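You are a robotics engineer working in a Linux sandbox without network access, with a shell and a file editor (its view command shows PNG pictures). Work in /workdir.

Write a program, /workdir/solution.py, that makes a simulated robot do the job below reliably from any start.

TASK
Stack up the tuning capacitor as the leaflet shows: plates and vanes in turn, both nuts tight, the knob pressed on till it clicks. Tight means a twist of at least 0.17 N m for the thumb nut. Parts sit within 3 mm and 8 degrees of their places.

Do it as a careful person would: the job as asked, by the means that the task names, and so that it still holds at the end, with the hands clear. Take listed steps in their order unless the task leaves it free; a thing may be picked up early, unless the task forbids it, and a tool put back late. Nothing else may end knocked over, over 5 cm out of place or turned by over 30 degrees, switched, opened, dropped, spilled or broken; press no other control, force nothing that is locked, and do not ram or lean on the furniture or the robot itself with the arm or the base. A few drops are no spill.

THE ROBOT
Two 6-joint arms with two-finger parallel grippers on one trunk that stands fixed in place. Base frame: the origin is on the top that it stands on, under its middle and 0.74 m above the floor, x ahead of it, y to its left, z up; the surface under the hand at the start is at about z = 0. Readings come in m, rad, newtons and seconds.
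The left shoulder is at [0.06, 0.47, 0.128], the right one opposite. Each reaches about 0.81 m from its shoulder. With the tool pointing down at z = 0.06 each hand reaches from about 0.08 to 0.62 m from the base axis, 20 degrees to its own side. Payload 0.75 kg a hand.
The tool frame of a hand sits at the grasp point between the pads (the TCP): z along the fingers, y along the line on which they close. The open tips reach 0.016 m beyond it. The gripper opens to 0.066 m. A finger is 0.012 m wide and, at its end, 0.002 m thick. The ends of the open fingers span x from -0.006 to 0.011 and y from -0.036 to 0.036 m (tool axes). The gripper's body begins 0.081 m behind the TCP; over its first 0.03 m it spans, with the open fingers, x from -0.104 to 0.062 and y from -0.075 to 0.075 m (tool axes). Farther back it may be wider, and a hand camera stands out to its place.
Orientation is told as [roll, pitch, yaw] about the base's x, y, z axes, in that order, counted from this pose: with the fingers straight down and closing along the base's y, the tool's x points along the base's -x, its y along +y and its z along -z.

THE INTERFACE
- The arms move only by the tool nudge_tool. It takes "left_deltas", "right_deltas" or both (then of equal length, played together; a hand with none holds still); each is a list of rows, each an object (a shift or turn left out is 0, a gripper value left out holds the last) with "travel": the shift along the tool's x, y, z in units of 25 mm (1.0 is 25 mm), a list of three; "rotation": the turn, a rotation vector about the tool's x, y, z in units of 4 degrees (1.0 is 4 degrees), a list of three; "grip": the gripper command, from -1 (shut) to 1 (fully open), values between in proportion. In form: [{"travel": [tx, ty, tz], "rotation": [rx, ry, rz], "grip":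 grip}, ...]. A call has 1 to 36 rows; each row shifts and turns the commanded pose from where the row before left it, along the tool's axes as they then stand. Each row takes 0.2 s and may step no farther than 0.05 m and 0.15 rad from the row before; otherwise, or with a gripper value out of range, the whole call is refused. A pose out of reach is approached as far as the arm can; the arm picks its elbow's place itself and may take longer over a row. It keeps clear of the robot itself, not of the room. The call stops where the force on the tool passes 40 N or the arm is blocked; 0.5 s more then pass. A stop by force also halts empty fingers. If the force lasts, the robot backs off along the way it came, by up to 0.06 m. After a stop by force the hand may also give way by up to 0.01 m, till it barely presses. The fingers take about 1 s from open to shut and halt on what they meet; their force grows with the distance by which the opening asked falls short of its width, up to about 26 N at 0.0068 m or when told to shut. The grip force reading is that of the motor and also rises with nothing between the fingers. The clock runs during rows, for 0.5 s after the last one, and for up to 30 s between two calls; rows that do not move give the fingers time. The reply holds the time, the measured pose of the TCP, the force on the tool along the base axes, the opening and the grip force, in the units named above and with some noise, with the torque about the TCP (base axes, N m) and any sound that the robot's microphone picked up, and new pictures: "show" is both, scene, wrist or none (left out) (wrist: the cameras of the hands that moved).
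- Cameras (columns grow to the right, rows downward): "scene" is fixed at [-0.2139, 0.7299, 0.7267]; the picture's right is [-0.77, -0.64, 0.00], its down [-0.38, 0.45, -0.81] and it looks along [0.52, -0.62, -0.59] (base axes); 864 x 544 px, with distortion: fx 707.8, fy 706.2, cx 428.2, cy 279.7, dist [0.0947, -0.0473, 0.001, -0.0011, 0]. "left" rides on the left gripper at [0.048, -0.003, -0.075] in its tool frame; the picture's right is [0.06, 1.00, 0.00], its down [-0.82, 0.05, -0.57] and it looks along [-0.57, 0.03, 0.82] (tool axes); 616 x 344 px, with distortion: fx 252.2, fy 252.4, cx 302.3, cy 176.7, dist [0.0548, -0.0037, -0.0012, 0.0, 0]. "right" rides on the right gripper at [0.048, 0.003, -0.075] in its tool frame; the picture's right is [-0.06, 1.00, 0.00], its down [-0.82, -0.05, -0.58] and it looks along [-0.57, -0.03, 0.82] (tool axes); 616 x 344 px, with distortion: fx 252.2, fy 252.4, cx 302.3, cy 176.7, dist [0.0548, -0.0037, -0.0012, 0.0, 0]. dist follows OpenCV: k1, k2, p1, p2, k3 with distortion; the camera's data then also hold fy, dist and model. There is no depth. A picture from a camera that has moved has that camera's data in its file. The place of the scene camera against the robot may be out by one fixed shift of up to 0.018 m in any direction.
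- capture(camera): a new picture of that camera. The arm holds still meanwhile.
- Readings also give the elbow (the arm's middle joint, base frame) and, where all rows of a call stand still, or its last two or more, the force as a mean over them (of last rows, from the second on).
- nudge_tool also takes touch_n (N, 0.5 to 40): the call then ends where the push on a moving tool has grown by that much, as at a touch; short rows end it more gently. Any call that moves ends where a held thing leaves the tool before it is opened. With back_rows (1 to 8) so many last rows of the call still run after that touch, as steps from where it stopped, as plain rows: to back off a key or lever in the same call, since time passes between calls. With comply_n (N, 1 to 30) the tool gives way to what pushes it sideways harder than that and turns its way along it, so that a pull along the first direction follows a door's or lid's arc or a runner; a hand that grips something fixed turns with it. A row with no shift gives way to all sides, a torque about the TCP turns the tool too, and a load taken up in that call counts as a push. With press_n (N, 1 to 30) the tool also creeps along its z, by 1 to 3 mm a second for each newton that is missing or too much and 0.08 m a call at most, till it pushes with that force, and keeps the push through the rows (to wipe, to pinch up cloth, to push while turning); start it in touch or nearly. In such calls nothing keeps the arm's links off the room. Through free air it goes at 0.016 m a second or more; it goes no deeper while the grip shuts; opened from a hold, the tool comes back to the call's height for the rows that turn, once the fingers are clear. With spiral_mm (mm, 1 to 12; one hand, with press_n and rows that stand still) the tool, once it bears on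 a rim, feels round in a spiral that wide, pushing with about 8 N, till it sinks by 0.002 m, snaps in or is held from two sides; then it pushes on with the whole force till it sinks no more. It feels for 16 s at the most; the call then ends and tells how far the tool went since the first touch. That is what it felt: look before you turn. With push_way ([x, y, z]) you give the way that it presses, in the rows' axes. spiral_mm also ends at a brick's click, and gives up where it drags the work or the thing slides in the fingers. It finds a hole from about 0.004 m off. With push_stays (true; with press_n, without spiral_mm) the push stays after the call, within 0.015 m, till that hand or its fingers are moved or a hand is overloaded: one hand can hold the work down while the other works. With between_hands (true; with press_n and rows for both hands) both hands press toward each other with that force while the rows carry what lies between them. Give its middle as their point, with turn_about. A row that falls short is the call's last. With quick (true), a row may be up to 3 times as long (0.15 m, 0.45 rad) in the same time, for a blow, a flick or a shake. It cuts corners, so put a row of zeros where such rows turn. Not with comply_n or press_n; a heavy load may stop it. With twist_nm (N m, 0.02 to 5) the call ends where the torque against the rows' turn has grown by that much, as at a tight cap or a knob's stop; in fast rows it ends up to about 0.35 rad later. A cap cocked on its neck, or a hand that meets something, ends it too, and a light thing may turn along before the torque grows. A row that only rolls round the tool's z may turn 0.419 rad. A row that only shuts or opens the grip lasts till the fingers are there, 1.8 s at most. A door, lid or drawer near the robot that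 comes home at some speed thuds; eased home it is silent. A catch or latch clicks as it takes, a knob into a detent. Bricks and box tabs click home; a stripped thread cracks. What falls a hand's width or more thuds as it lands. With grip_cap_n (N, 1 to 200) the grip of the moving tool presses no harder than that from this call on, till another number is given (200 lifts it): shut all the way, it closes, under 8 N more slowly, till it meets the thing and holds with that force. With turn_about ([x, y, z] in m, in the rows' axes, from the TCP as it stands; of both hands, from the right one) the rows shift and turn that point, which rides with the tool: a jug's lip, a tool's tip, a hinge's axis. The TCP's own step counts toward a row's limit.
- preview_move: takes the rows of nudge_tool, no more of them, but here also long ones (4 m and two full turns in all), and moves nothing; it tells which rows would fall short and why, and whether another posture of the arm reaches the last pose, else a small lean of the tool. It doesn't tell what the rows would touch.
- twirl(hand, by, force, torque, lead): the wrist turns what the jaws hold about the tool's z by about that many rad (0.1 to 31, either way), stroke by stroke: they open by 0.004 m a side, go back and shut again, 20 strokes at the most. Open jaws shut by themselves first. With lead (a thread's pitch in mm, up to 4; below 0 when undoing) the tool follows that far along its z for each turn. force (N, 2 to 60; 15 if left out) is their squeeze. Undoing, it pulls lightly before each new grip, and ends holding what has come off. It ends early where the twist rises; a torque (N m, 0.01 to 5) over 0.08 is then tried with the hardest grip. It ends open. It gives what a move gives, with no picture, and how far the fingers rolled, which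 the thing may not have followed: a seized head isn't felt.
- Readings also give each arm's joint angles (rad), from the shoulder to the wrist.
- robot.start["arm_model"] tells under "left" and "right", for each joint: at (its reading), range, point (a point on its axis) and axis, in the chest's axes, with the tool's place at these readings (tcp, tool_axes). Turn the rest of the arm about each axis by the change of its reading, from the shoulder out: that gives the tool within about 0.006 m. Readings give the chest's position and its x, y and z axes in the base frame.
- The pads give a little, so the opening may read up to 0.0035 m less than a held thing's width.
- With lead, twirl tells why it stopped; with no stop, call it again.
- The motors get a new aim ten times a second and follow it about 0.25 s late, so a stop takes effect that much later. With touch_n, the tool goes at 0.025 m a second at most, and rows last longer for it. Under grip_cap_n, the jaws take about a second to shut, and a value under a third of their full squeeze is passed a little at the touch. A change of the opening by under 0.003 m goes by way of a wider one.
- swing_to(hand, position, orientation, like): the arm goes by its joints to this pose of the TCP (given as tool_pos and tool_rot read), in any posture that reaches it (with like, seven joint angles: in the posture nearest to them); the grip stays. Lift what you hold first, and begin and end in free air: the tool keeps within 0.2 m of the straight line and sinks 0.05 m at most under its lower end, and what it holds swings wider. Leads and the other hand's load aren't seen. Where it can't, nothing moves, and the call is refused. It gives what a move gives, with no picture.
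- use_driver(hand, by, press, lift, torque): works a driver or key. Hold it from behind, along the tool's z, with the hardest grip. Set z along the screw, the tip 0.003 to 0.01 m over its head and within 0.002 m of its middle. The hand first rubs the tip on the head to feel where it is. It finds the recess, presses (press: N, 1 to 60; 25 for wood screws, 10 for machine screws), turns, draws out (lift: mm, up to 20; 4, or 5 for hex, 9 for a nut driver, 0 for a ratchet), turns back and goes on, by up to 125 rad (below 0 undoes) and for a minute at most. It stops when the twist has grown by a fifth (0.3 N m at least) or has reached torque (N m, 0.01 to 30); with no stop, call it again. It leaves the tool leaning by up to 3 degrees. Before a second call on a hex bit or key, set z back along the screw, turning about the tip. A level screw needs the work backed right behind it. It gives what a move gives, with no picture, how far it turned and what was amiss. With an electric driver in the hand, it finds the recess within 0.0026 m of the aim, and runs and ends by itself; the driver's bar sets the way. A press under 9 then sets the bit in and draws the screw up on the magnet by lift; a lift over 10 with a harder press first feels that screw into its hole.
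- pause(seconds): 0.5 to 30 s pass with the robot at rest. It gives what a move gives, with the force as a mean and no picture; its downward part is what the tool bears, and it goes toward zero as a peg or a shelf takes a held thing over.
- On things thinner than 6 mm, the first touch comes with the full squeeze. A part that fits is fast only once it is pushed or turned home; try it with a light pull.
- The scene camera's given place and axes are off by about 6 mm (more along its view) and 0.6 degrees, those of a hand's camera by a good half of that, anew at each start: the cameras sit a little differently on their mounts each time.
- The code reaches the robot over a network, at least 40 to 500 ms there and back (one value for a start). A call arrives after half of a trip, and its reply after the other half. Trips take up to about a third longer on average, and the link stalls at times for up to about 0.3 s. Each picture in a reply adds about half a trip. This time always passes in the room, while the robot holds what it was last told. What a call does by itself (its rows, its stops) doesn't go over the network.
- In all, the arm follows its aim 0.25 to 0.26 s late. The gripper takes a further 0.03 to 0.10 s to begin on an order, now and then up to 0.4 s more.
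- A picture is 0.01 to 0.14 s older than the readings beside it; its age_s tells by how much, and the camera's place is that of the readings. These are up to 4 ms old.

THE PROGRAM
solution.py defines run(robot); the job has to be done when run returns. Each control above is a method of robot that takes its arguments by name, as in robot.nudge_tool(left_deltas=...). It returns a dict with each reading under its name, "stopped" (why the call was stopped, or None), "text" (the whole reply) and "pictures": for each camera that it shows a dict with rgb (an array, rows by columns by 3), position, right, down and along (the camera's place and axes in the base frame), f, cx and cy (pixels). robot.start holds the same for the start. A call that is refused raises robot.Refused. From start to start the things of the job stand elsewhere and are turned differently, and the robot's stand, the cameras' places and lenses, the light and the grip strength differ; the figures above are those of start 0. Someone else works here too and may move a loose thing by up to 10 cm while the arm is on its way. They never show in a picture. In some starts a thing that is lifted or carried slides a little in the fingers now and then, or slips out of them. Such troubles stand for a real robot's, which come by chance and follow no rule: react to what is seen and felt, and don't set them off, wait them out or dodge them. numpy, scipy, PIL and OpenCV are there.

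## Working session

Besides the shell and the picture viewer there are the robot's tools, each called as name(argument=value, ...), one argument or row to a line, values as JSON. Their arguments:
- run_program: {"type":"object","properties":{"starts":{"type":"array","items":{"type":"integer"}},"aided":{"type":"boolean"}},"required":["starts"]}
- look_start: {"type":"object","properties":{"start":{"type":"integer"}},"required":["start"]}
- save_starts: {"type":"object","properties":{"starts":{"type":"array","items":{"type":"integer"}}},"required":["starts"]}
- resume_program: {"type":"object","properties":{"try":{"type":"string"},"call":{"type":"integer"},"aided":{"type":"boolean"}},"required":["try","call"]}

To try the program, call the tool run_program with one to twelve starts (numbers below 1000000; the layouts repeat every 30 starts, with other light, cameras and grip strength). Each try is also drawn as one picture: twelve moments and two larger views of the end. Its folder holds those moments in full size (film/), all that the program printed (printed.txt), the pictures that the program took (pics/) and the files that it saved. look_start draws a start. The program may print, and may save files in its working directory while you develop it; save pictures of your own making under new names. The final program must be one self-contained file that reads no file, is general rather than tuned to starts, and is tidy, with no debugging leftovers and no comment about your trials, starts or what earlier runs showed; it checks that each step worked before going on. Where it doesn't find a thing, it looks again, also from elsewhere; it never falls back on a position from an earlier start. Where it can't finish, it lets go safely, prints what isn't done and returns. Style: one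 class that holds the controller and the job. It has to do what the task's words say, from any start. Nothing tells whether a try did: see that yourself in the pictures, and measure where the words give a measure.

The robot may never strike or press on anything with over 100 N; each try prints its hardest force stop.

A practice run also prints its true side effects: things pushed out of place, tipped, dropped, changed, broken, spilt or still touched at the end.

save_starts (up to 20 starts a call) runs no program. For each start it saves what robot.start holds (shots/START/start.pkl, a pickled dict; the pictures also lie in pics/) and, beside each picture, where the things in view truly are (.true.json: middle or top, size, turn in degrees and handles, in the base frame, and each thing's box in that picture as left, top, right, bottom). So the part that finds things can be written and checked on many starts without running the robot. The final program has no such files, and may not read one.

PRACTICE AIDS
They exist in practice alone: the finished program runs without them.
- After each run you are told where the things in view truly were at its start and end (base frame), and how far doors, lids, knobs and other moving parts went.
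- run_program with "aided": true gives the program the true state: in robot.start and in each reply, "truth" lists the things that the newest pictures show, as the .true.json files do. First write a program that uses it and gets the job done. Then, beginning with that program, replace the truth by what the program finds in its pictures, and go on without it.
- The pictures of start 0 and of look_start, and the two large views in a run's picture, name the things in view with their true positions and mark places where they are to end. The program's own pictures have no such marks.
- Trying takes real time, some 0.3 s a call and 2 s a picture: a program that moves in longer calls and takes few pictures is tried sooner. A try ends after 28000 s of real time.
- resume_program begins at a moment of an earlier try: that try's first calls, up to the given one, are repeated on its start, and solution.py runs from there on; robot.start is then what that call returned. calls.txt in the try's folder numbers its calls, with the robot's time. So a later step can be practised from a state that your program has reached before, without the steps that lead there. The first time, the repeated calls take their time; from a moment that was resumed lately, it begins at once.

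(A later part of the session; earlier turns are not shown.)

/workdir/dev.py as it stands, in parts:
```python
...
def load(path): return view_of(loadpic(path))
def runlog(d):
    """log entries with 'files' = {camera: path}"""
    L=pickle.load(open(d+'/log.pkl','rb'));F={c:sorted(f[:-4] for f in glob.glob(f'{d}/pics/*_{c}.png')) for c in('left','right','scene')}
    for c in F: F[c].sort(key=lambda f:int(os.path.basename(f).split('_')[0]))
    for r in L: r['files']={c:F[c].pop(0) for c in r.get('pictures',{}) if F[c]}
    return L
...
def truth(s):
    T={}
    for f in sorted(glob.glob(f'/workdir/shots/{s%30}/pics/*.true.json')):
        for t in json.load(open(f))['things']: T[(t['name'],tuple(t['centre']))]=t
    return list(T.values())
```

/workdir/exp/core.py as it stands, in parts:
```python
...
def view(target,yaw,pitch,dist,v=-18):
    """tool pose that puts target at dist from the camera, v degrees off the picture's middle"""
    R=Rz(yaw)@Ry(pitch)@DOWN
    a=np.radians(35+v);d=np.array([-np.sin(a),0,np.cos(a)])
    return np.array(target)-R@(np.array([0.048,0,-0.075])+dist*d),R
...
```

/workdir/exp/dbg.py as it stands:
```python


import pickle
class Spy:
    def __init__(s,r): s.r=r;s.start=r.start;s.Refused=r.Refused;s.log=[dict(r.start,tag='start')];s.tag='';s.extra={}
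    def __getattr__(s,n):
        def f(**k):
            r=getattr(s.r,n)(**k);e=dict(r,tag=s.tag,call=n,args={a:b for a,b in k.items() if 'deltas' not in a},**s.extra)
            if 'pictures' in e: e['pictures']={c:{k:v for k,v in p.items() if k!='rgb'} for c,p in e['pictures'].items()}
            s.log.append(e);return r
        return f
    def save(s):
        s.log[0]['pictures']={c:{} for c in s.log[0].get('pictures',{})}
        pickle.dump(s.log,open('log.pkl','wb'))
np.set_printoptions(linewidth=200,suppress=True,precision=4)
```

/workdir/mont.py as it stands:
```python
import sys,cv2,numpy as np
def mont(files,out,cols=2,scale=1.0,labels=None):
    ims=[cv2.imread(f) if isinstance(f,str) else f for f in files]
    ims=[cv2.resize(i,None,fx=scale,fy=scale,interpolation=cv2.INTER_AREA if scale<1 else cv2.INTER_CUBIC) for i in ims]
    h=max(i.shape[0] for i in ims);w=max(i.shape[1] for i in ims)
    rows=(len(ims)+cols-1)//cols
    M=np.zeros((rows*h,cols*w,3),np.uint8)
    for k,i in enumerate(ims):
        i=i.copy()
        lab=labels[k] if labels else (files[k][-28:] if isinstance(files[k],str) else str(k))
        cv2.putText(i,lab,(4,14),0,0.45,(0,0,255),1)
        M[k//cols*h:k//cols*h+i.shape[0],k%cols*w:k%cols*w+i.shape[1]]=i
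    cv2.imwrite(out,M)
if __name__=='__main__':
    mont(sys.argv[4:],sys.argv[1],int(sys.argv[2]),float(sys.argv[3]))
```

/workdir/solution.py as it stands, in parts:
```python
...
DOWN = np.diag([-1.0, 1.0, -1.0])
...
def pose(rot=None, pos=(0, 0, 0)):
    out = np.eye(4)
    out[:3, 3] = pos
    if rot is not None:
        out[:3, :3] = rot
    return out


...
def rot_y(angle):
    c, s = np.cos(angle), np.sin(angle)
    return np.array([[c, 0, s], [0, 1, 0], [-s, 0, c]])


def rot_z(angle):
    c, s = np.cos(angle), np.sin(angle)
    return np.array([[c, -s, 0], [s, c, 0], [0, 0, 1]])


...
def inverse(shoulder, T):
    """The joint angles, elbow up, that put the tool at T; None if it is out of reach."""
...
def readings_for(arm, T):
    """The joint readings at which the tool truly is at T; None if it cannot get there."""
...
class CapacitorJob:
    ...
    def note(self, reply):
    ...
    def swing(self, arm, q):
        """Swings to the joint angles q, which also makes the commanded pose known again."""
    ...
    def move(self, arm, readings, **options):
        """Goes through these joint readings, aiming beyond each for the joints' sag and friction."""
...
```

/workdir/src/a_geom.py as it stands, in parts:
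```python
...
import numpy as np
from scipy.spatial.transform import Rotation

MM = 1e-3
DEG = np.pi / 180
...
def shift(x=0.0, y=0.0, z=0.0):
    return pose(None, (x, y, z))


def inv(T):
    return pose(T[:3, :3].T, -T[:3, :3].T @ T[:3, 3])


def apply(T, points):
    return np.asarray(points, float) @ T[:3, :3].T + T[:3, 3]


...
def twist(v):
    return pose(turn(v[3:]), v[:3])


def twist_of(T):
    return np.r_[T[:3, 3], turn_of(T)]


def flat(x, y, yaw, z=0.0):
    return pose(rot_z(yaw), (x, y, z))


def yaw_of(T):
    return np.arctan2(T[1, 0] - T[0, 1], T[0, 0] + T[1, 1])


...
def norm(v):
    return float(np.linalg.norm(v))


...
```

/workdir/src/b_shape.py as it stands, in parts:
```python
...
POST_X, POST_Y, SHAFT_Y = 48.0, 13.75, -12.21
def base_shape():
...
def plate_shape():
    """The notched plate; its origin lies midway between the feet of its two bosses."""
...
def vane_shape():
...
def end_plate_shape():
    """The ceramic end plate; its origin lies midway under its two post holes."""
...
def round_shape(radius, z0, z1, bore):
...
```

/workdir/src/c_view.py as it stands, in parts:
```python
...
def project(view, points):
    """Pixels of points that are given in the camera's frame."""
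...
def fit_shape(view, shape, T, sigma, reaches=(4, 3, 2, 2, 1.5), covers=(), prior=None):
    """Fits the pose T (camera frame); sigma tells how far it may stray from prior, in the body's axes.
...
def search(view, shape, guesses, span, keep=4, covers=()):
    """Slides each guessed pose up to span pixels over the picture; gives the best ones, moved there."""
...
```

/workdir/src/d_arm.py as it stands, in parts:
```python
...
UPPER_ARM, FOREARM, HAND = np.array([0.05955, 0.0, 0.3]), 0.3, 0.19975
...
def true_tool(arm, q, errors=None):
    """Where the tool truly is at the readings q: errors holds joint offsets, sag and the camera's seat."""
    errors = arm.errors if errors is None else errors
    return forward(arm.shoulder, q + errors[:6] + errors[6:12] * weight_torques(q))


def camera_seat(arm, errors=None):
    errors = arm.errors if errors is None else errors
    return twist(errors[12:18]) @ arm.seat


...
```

View /workdir/tmp/m1.png

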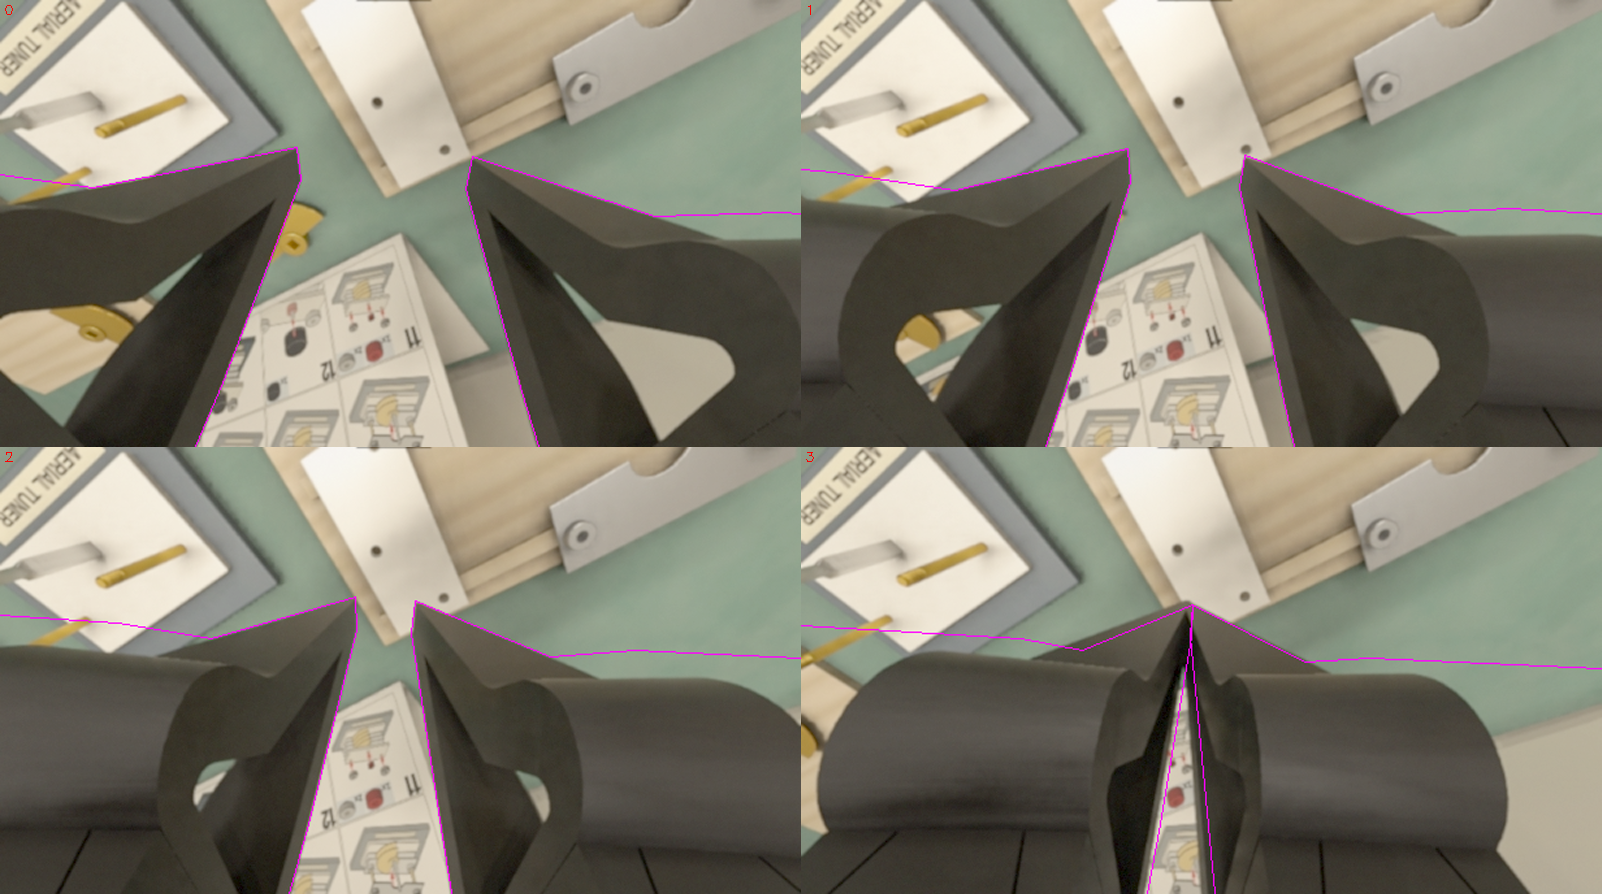

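```bash
cd /workdir && cat > exp/e5.py <<'E'
def run(robot):
    spy=Spy(robot);j=CapacitorJob(spy);L,R=j.arms
    for a in j.arms: j.swing(a,readings_for(a,pose(DOWN,(.3,.42*a.side,.28))))
    P=np.array([.32,-.17,.11]);az=np.arctan2(P[1]-.47,P[0]-.06)
    T=pose(rot_z(az)@rot_y(-1.12)@DOWN,P+[-.2*np.cos(az),-.2*np.sin(az),.075]);q=readings_for(L,T);print(q)
    j.move(L,[q])
    for y in(0,np.pi/2,np.pi*.75,np.pi):
        j.move(R,[readings_for(R,pose(rot_z(az+y)@DOWN,P))],grip=.044,still=4);j.note(spy.capture(camera='left'))
    spy.capture(camera='scene')
    for a in j.arms: j.move(a,[readings_for(a,pose(DOWN,(.3,.42*a.side,.28)))])
    spy.save()
E
cat src/*.py exp/dbg.py exp/e5.py > solution.py
```

```text
(no output)
```

run_program(
  starts=[29],
  aided=true,
)

```text
start 29: the program crashed; ended at 4 s after 2 calls; force stops 0; side effects: none; picture: runs/008_start29/film.png
truly, at the start (base frame, m): capacitor base middle [0.149, 0.034, 0.051], turned 73.0 degrees; notched plate middle [0.283, 0.427, 0.019], turned -31.0 degrees; notched plate middle [0.306, -0.006, 0.006], turned -143.0 degrees; notched plate middle [0.177, 0.228, 0.016], turned 14.0 degrees; notched plate middle [0.458, 0.448, 0.012], turned 130.0 degrees; ceramic end plate middle [0.356, 0.261, 0.019], turned -95.0 degrees; brass vane middle [0.4, 0.124, 0.006], turned 114.0 degrees; brass vane middle [0.502, -0.237, 0.006], turned -101.0 degrees; brass vane middle [0.284, -0.169, 0.015], turned 152.0 degrees; brass vane middle [0.249, -0.312, 0.015], turned -15.0 degrees; red collar middle [0.36, -0.007, 0.005], turned -40.0 degrees; thumb nut middle [0.394, -0.338, 0.011], turned -172.0 degrees; thumb nut middle [0.146, -0.226, 0.007], turned -42.0 degrees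; fluted black knob middle [0.113, -0.121, 0.01], turned 126.0 degrees; vane board middle [0.32, -0.21, 0.005], turned -90.0 degrees; plate board middle [0.32, 0.32, 0.008], turned -90.0 degrees
truly, at the end (base frame, m): capacitor base middle [0.149, 0.034, 0.051], turned 73.0 degrees; notched plate middle [0.283, 0.427, 0.019], turned -31.0 degrees; notched plate middle [0.306, -0.006, 0.006], turned -143.0 degrees; notched plate middle [0.177, 0.228, 0.016], turned 14.0 degrees; notched plate middle [0.458, 0.448, 0.012], turned 130.0 degrees; ceramic end plate middle [0.356, 0.261, 0.019], turned -95.0 degrees; brass vane middle [0.4, 0.124, 0.006], turned 114.0 degrees; brass vane middle [0.502, -0.237, 0.006], turned -101.0 degrees; brass vane middle [0.284, -0.169, 0.015], turned 152.0 degrees; brass vane middle [0.249, -0.312, 0.015], turned -15.0 degrees; red collar middle [0.36, -0.007, 0.005], turned -40.0 degrees; thumb nut middle [0.394, -0.338, 0.011], turned -172.0 degrees; thumb nut middle [0.146, -0.226, 0.007], turned -42.0 degrees; fluted black knob middle [0.113, -0.121, 0.01], turned 126.0 degrees; blue test lead middle [0.319, -0.41, 0.003]; blue plug middle [0.196, -0.437, 0.007], turned -90.0 degrees
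None
Traceback (most recent call last):
  File "solution.py", line 572, in run
    j.move(L,[q])
    ~~~~~~^^^^^^^
  File "solution.py", line 549, in move
    aims.append(q - DROOP * weight_torques(q) + LAG * np.clip((q - before) / 0.002, -1, 1))
                            ~~~~~~~~~~~~~~^^^
  File "solution.py", line 442, in weight_torques
    upper = rot_y(q[1])
                  ~^^^
TypeError: 'NoneType' object is not subscriptable
```

```bash
cd /workdir && sed -i 's/rot_y(-1.12)@DOWN,P+\[-.2\*np.cos(az),-.2\*np.sin(az),.075\]/rot_y(-1.0)@DOWN,P+[-.17*np.cos(az),-.17*np.sin(az),.06]/; s/q=readings_for(L,T)/q=inverse(L.shoulder,T)/' exp/e5.py && cat src/*.py exp/dbg.py exp/e5.py > solution.py && python3 - <<'E'
exec(open('dev.py').read())
P=np.array([.32,-.17,.11]);az=np.arctan2(P[1]-.47,P[0]-.06)
print(inverse(np.array([.06,.47,.128]),pose(rot_z(az)@rot_y(-1.0)@DOWN,P+[-.17*np.cos(az),-.17*np.sin(az),.06])))
E
```

```text
[-1.1849  0.0988  1.9679 -0.      0.0749  0.    ]
```

run_program(
  starts=[29],
  aided=true,
)

```text
start 29: the program crashed; ended at 12 s after 5 calls; force stops 0; side effects: none; picture: runs/009_start29/film.png
truly, at the start (base frame, m): capacitor base middle [0.149, 0.034, 0.051], turned 73.0 degrees; notched plate middle [0.283, 0.427, 0.019], turned -31.0 degrees; notched plate middle [0.306, -0.006, 0.006], turned -143.0 degrees; notched plate middle [0.177, 0.228, 0.016], turned 14.0 degrees; notched plate middle [0.458, 0.448, 0.012], turned 130.0 degrees; ceramic end plate middle [0.356, 0.261, 0.019], turned -95.0 degrees; brass vane middle [0.4, 0.124, 0.006], turned 114.0 degrees; brass vane middle [0.502, -0.237, 0.006], turned -101.0 degrees; brass vane middle [0.284, -0.169, 0.015], turned 152.0 degrees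; brass vane middle [0.249, -0.312, 0.015], turned -15.0 degrees; red collar middle [0.36, -0.007, 0.005], turned -40.0 degrees; thumb nut middle [0.394, -0.338, 0.011], turned -172.0 degrees; thumb nut middle [0.146, -0.226, 0.007], turned -42.0 degrees; fluted black knob middle [0.113, -0.121, 0.01], turned 126.0 degrees; vane board middle [0.32, -0.21, 0.005], turned -90.0 degrees; plate board middle [0.32, 0.32, 0.008], turned -90.0 degrees
truly, at the end (base frame, m): capacitor base middle [0.149, 0.034, 0.051], turned 73.0 degrees; notched plate middle [0.283, 0.427, 0.019], turned -31.0 degrees; notched plate middle [0.306, -0.006, 0.006], turned -143.0 degrees; notched plate middle [0.177, 0.228, 0.016], turned 14.0 degrees; notched plate middle [0.458, 0.448, 0.012], turned 130.0 degrees; ceramic end plate middle [0.356, 0.261, 0.019], turned -95.0 degrees; brass vane middle [0.4, 0.124, 0.006], turned 114.0 degrees; brass vane middle [0.502, -0.237, 0.006], turned -101.0 degrees; brass vane middle [0.284, -0.169, 0.015], turned 152.0 degrees; brass vane middle [0.249, -0.312, 0.015], turned -15.0 degrees; red collar middle [0.36, -0.007, 0.005], turned -40.0 degrees; thumb nut middle [0.394, -0.338, 0.011], turned -172.0 degrees; thumb nut middle [0.146, -0.226, 0.007], turned -42.0 degrees; fluted black knob middle [0.113, -0.121, 0.01], turned 126.0 degrees; vane board middle [0.32, -0.21, 0.005], turned -90.0 degrees; blue test lead middle [0.319, -0.41, 0.003]
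[-1.1851  0.0993  1.9672  0.0024  0.0751 -0.0025]
Traceback (most recent call last):
  File "solution.py", line 574, in run
    j.move(R,[readings_for(R,pose(rot_z(az+y)@DOWN,P))],grip=.044,still=4);j.note(spy.capture(camera='left'))
                                                                           ~~~~~~^^^^^^^^^^^^^^^^^^^^^^^^^^^^
  File "solution.py", line 512, in note
    angles = np.delete(reply[arm.hand + '_joint angles'], 2) * arm.signs
                       ~~~~~^^^^^^^^^^^^^^^^^^^^^^^^^^^^
KeyError: 'left_joint angles'
```

```bash
cd /workdir && sed -i "s/j.note(spy.capture(camera='left'))/spy.capture(camera='left')/" exp/e5.py && cat src/*.py exp/dbg.py exp/e5.py > solution.py
```

```text
(no output)
```

run_program(
  starts=[29],
  aided=true,
)

```text
start 29: the program ran to its end; ended at 33 s after 14 calls; force stops 0; side effects: none; picture: runs/010_start29/film.png
truly, at the start (base frame, m): capacitor base middle [0.149, 0.034, 0.051], turned 73.0 degrees; notched plate middle [0.283, 0.427, 0.019], turned -31.0 degrees; notched plate middle [0.306, -0.006, 0.006], turned -143.0 degrees; notched plate middle [0.177, 0.228, 0.016], turned 14.0 degrees; notched plate middle [0.458, 0.448, 0.012], turned 130.0 degrees; ceramic end plate middle [0.356, 0.261, 0.019], turned -95.0 degrees; brass vane middle [0.4, 0.124, 0.006], turned 114.0 degrees; brass vane middle [0.502, -0.237, 0.006], turned -101.0 degrees; brass vane middle [0.284, -0.169, 0.015], turned 152.0 degrees; brass vane middle [0.249, -0.312, 0.015], turned -15.0 degrees; red collar middle [0.36, -0.007, 0.005], turned -40.0 degrees; thumb nut middle [0.394, -0.338, 0.011], turned -172.0 degrees; thumb nut middle [0.146, -0.226, 0.007], turned -42.0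 degrees; fluted black knob middle [0.113, -0.121, 0.01], turned 126.0 degrees; vane board middle [0.32, -0.21, 0.005], turned -90.0 degrees; plate board middle [0.32, 0.32, 0.008], turned -90.0 degrees
truly, at the end (base frame, m): capacitor base middle [0.149, 0.034, 0.051], turned 73.0 degrees; notched plate middle [0.283, 0.427, 0.019], turned -31.0 degrees; notched plate middle [0.306, -0.006, 0.006], turned -143.0 degrees; notched plate middle [0.177, 0.228, 0.016], turned 14.0 degrees; notched plate middle [0.458, 0.448, 0.012], turned 130.0 degrees; ceramic end plate middle [0.356, 0.261, 0.019], turned -95.0 degrees; brass vane middle [0.4, 0.124, 0.006], turned 114.0 degrees; brass vane middle [0.502, -0.237, 0.006], turned -101.0 degrees; brass vane middle [0.284, -0.169, 0.015], turned 152.0 degrees; brass vane middle [0.249, -0.312, 0.015], turned -15.0 degrees; red collar middle [0.36, -0.007, 0.005], turned -40.0 degrees; thumb nut middle [0.394, -0.338, 0.011], turned -172.0 degrees; thumb nut middle [0.146, -0.226, 0.007], turned -42.0 degrees; fluted black knob middle [0.113, -0.121, 0.01], turned 126.0 degrees; blue test lead middle [0.319, -0.41, 0.003]; blue plug middle [0.196, -0.437, 0.007], turned -90.0 degrees
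[-1.1851  0.0993  1.9672  0.0024  0.0751 -0.0025]
```

```bash
cd /workdir && python3 - <<'E'
exec(open('dev.py').read())
d=sorted(glob.glob('runs/*_start29'))[-1]
F=sorted(glob.glob(d+'/pics/*_left.png'))[1:]
mont([(255*(cv2.imread(f)[::-1,::-1]/255.)**.6).astype(np.uint8) for f in F],'tmp/m1.png',2,1.4)
E
```

```text
(no output)
```

View /workdir/tmp/m1.png

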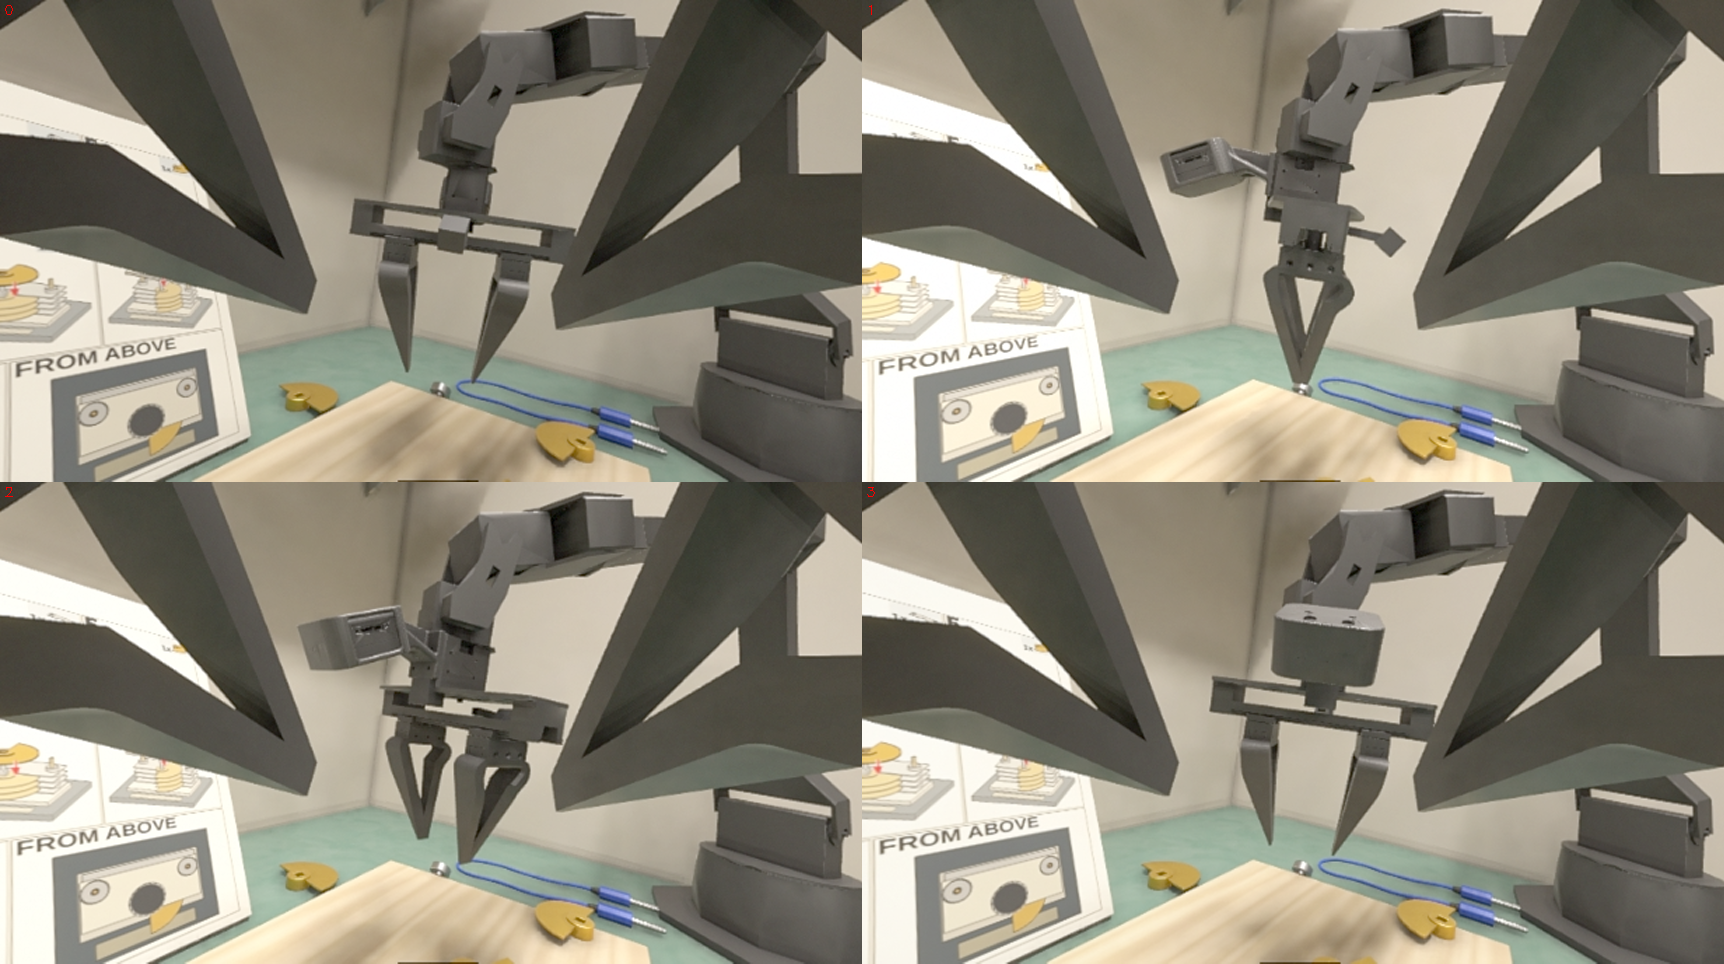

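```bash
cd /workdir
python3 - <<'E'
exec(open('dev.py').read())
P=[]
for s in range(30):
    T=truth(s)
    l=[t for t in T if t['name']=='leaflet']
    if l and s<30: print(s,l[0]['centre'],l[0]['size'],l[0]['yaw'],l[0]['tilt'],[(t['centre'][:2],t['yaw']) for t in T if 'board' in t['name']],len([t for t in T if t['name'] in('notched plate','brass vane','ceramic end plate','red collar','thumb nut','fluted black knob')]))
    for t in T:
        if t['name'] in('notched plate','brass vane','ceramic end plate','red collar','thumb nut','fluted black knob'): P.append((t['name'],*t['centre'],t['tilt']))
im=np.full((800,1400,3),255,np.uint8);col={'notched plate':(128,128,128),'brass vane':(0,160,255),'ceramic end plate':(255,128,0),'red collar':(0,0,255),'thumb nut':(0,160,0),'fluted black knob':(0,0,0)}
f=lambda x,y:(int(700-y*1000),int(740-x*1000))
for n,x,y,z,t in P: cv2.circle(im,f(x,y),6,col[n],-1 if t<8 else 2)
for y in(-.47,.47):
    for r in(.11,.2,.56): cv2.circle(im,f(.06,y),int(r*1000),(200,0,200))
cv2.circle(im,f(0,0),50,(200,0,200))
for x in np.arange(0,.71,.1): cv2.putText(im,f'{x:.1f}',f(x,.69),0,.5,(0,0,0))
cv2.imwrite('tmp/m1.png',im)
E
```

```text
3 [0.591, 0.029, 0.133] [0.42, 0.193, 0.265] -89.0 0 [([0.32, -0.21], -90.0)] 13
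5 [0.581, 0.066, 0.133] [0.42, 0.193, 0.265] -91.0 0 [([0.32, -0.21], -90.0)] 13
24 [0.586, 0.111, 0.133] [0.42, 0.193, 0.265] -88.0 0 [([0.32, -0.21], -90.0)] 13
```

View /workdir/tmp/m1.png

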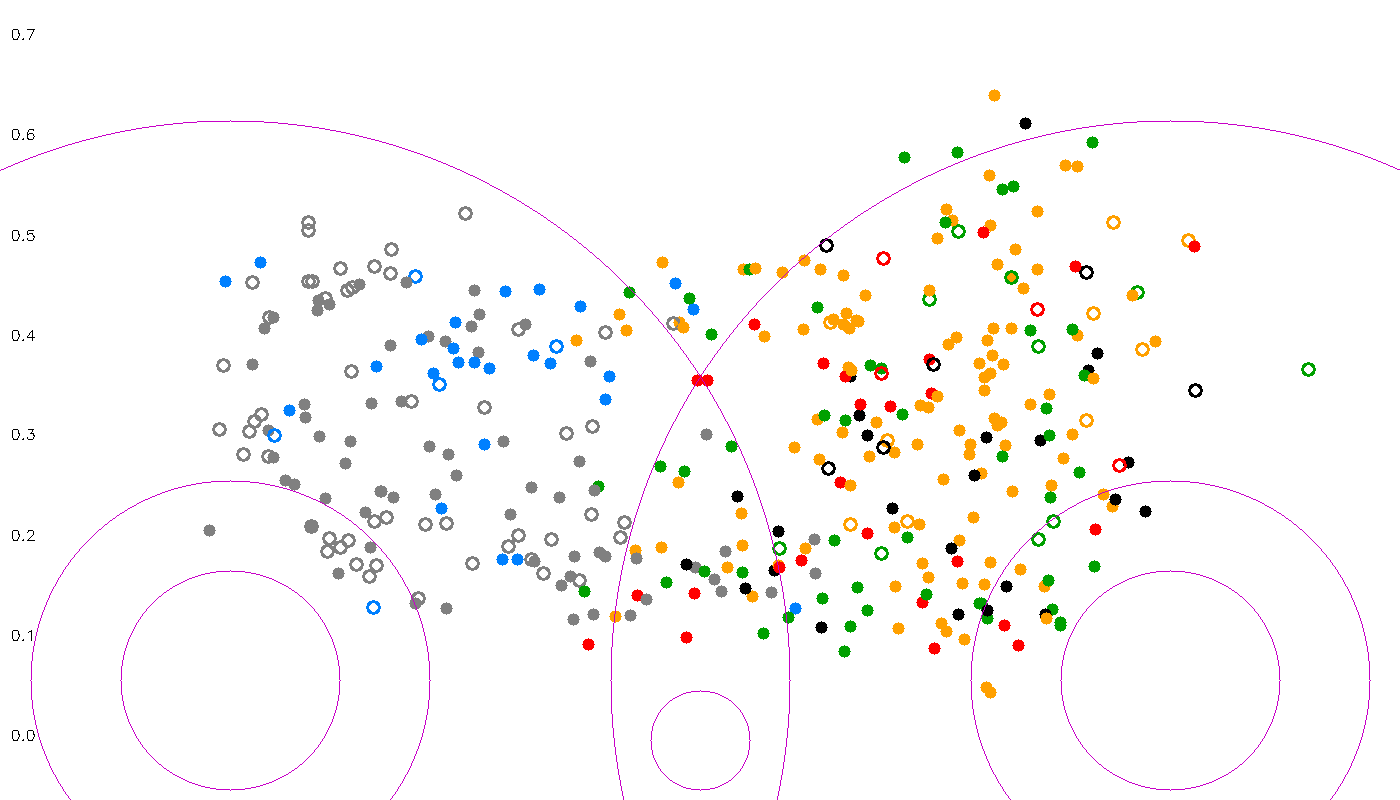

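```bash
cd /workdir
cat > src/e_parts.py <<'E'


# ---------------------------------------------------------------- the parts, their grips and their seats

TIP = 17.3 * MM
POST_TOP, SHAFT_TOP, DECK, PITCH = 87.2 * MM, 102 * MM, 19 * MM, 12 * MM


def grip_at(x, y, heading, width, tips, touch):
    """A grip from above (mm): the tool's x along heading, the tips at one height and the contact at another."""
    return Record(T=pose(rot_z(heading + np.pi) @ DOWN, (x * MM, y * MM, tips * MM + TIP)), width=width * MM,
                  contact=TIP - (touch - tips) * MM)


def kind_of(name, shape, grips, holes=((0, 0),), is_round=False):
    points = shape.edges[:, :3] * MM
    middle = (points.min(0) + points.max(0)) / 2
    return Record(name=name, shape=shape, points=points, middle=middle, grips=grips, round=is_round,
                  radius=np.linalg.norm(points - middle, axis=1).max(), holes=np.c_[np.array(holes) * MM, [0] * len(holes)])


def round_kind(name, radius, z0, z1, bore, tips):
    grips = [grip_at(0, 0, a, 2 * radius, tips, (max(z0, tips) + z1) / 2) for a in np.arange(16) * np.pi / 8]
    return kind_of(name, round_shape(radius, z0, z1, bore), grips, is_round=True)


def strip_grips(y, width, touch, places):
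    return [grip_at(side * x, y, heading, width, 0, touch)
            for x in places for side in (-1, 1) for heading in (0, np.pi)]


POSTS = ((-POST_X, 0), (POST_X, 0))
BASE = kind_of('base', base_shape(), [])
PLATE = kind_of('plate', plate_shape(), strip_grips(-0.45, 44.3, 3.7, (36, 27, 45)), POSTS)
END_PLATE = kind_of('end plate', end_plate_shape(), strip_grips(-13, 54, 4, (30, 18, 0, 42)), POSTS)
VANE = kind_of('vane', vane_shape(), [grip_at(14 * np.cos(a), 14 * np.sin(a), a + side * np.pi / 2, 51.9, 3.5, 9.3)
                                      for a in np.arange(-60, 61, 15) * DEG for side in (-1, 1)])
COLLAR = round_kind('collar', 9, 0, 10, 3.3, 1.5)
NUT = round_kind('thumb nut', 12.5, 4, 13, 3.16, 3)
KNOB = round_kind('knob', 18.7, 0, 20, 0, 6)


def assembly_steps():
    """What goes on, in the leaflet's order: the kind, its seat in the base's frame, and the top of its pins."""
    posts, shaft = (0, POST_Y * MM), (0, SHAFT_Y * MM)
    steps = []
    for level in range(4):
        steps.append(Record(kind=PLATE, seat=shift(*posts, DECK + level * PITCH), mouth=POST_TOP))
        steps.append(Record(kind=VANE, seat=shift(*shaft, DECK + level * PITCH), mouth=SHAFT_TOP))
    top = DECK + 4 * PITCH
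    steps.append(Record(kind=END_PLATE, seat=shift(*posts, top), mouth=POST_TOP))
    steps.append(Record(kind=COLLAR, seat=shift(*shaft, top + 8 * MM), mouth=SHAFT_TOP))
    for side in (-1, 1):
        steps.append(Record(kind=NUT, seat=shift(side * POST_X * MM, POST_Y * MM, top + 8 * MM), mouth=POST_TOP))
    steps.append(Record(kind=KNOB, seat=shift(*shaft, top + 18 * MM), mouth=SHAFT_TOP))
    return steps


def pin_points():
    """Points along the axes of the posts and the shaft, in the base's frame."""
    pins = ((-POST_X, POST_Y, POST_TOP), (POST_X, POST_Y, POST_TOP), (0, SHAFT_Y, SHAFT_TOP))
    return np.vstack([np.linspace((x * MM, y * MM, DECK), (x * MM, y * MM, top - 2 * MM), 16) for x, y, top in pins])


PINS = pin_points()


# ---------------------------------------------------------------- the robot's own bulk

def hand_gap(T, width, points):
    """How near the fingers and the body of a hand at T come to these points."""
    x, y, z = (apply(inv(T), points) / MM).T
    y = np.abs(y) - width / 2 / MM
    levels = (-81, -52, -38, 17.3)
    finger = np.maximum.reduce([np.interp(z, levels, (-22, -28, -22.5, -2.5)) - x,
                                x - np.interp(z, levels, (22, 26, 29, 8)),
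                                y - np.interp(z, levels, (29, 29, 27, 2)), -y, z - 17.3])
    rail = np.maximum.reduce([np.abs(x) - 26, np.abs(y + width / 2 / MM) - 75, z + 78])
    camera = np.sqrt((x - 50) ** 2 + (y + width / 2 / MM) ** 2 + (z + 80) ** 2) - 14
    return np.minimum.reduce([finger, rail, camera]).min() * MM


def hand_spheres(width):
    """Centres and radii in the tool frame; the first eight are the fingers."""
    w = width / 2 / MM
    fingers = [(x, side * (w + y), z, r) for side in (-1, 1)
               for x, y, z, r in ((3, 1, 12, 7), (3, 7, -12, 16), (-9, 14, -48, 21), (11, 14, -43, 20))]
    body = [(0, -52, -94, 30), (0, 0, -94, 30), (0, 52, -94, 30), (50, 0, -80, 14), (-83, 0, -122, 32),
            (0, 0, -135, 34), (0, 0, -170, 36), (0, 0, -200, 38)]
    return np.array(fingers + body) * MM


def link_spheres(arm, q):
    """Centres and radii of the forearm, the elbow and the upper arm's corner, in the base frame."""
    q = q + arm.errors[:6]
    upper = rot_z(q[0]) @ rot_y(q[1])
    elbow, along = arm.shoulder + upper @ UPPER_ARM, (upper @ rot_y(q[2]))[:, 2]
    return np.array([(*(elbow + s * along), 0.04) for s in (0, 0.08, 0.16, 0.24)]
                    + [(*(arm.shoulder + 0.3 * upper[:, 2]), 0.05)])


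def outside(*depths):
    """Distance from a body, given the distances beyond each of its bounding faces."""
    depths = np.array(depths)
    return np.linalg.norm(np.maximum(depths, 0), axis=0) + np.minimum(depths.max(0), 0)


def beyond_column(points, centre, radius, height):
    return outside(np.hypot(*(points[:, :2] - centre[:2]).T) - radius, points[:, 2] - height)


LEAFLET_HALF, LEAFLET_DEPTH, LEAFLET_HEIGHT = 0.21, 0.0965, 0.265


def beyond_leaflet(points, T):
    depth, side, z = np.abs(apply(inv(T), points)).T
    face = (depth * LEAFLET_HEIGHT + (z - LEAFLET_HEIGHT) * LEAFLET_DEPTH) / np.hypot(LEAFLET_HEIGHT, LEAFLET_DEPTH)
    return outside(side - LEAFLET_HALF, face, z - LEAFLET_HEIGHT)


def beyond_base(points, T):
    local = apply(inv(T), points)
    x, y, z = local.T
    return np.minimum.reduce([outside(np.abs(x) - 0.079, np.abs(y) - 0.061, z - DECK),
                              outside(np.abs(x) - 0.061, np.abs(y + 0.007) - 0.046, z - 0.089),
                              beyond_column(local, (0, SHAFT_Y * MM), 0.019, 0.107)])
E
cat > src/f_calib.py <<'E'


# ---------------------------------------------------------------- calibration

ERROR_SPREAD = np.r_[[0.03] * 6, 1e-4, 0.002, 0.002, 0.008, 0.008, 1e-4, [0.003] * 3, [0.004] * 3]
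FLAT_SPREAD = np.array([0.1, 0.1, 0.0004, 0.002, 0.002, 0.5])


def covariance(fit, slack):
    """The uncertainty of a fit in the body's axes, widened by slack for what the edges do not tell."""
    return np.linalg.inv(fit.information / 2 + np.diag([1e3] * 3 + [4] * 3)) + np.diag(np.square(slack))


def adjust(arms, sightings, marks):
    """Finds the arms' errors and the poses of the marks that best explain the sightings of marks and fingers."""
    def unpack(x):
        return ({arm.hand: e for arm, e in zip(arms, x[:36].reshape(2, 18))},
                [flat(*T[:2, 3], yaw_of(T)) @ twist(d) for T, d in zip(marks, x[36:].reshape(-1, 6))])

    def misfit(x):
        errors, placed = unpack(x)
        seats = {arm.hand: camera_seat(arm, errors[arm.hand]) for arm in arms}
        out = [x / spread]
        for s in sightings:
            seen = seats[s.arm.hand] @ s.T
            if s.mark is not None:
                seen = inv(placed[s.mark]) @ true_tool(s.arm, s.q, errors[s.arm.hand]) @ seen
            r = s.weight @ twist_of(seen)
            out.append(r / (1 + r @ r / 30) ** 0.25)
        return np.concatenate(out)

    spread = np.r_[ERROR_SPREAD, ERROR_SPREAD, np.tile(FLAT_SPREAD, len(marks))]
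    start = np.r_[arms[0].errors, arms[1].errors, np.zeros(6 * len(marks))]
    errors, placed = unpack(least_squares(misfit, start, x_scale=np.minimum(spread, 0.01), ftol=1e-4, max_nfev=25).x)
    for arm in arms:
        arm.errors = errors[arm.hand]
    return placed


def sighting_of(view, fit, mark, slack):
    weight = np.linalg.cholesky(np.linalg.inv(covariance(fit, slack))).T
    return Record(arm=view.arm, q=view.q, T=fit.T, mark=mark, weight=weight)


def mask_fingers(view, seat, width):
    corners = np.array([(7.95, 0, 17.5), (-2.24, 0, 17.05), (-21.26, 5.22, -35), (-27, 7, -50), (-30, 90, -60),
                        (18.6, 90, -31.5), (18.6, 50, -31.5), (18.0, 23, -31), (16.09, 20.02, -25)]) * MM
    hidden = np.zeros_like(view.clear)
    for side in (-1, 1):
        pixels = project(view, apply(inv(seat), (corners + (0, width / 2, 0)) * (1, side, 1)))
        cv2.fillPoly(hidden, [np.rint(pixels).astype(np.int32)], 1)
    view.clear[cv2.dilate(hidden, np.ones((7, 7), np.uint8)) > 0] = 0
    view.responses = None


def best_fit(view, shape, guesses, span, sigma, covers=(), keep=5):
    """The best of the fits that start from the most promising of these guesses (camera frame)."""
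    fits = [fit_shape(view, shape, T, sigma, (5, 4, 3, 2, 2, 1.5), covers)
            for T in search(view, shape, guesses, span, keep, covers)]
    return max(fits, key=lambda fit: fit.score * min(fit.count, 40), default=None)
E
sed -i 's/^from scipy.spatial.transform import Rotation/from scipy.optimize import least_squares\nfrom scipy.spatial.transform import Rotation/' src/a_geom.py
python3 - <<'E'
exec(open('dev.py').read())
# what do vanes / nuts / knob / collar look like up close
L=runlog('runs/006_start22')+runlog('runs/006_start12')+runlog('runs/006_start20');im=[]
for r in L:
    if r['tag'] in('thumb nut','red collar','fluted black knob') and r['files']:
        v=load(r['files'][r['hand']]);u=project(v,apply(inv(v.T),r['target']['centre'])).round().astype(int)
        i=cv2.copyMakeBorder(v.rgb[...,::-1],70,70,70,70,0)[u[1]:u[1]+140,u[0]:u[0]+140]
        im.append((255*(i/255.)**.7).astype(np.uint8))
mont(im[:24],'tmp/m1.png',8,1.5)
E
```

```text
(no output)
```

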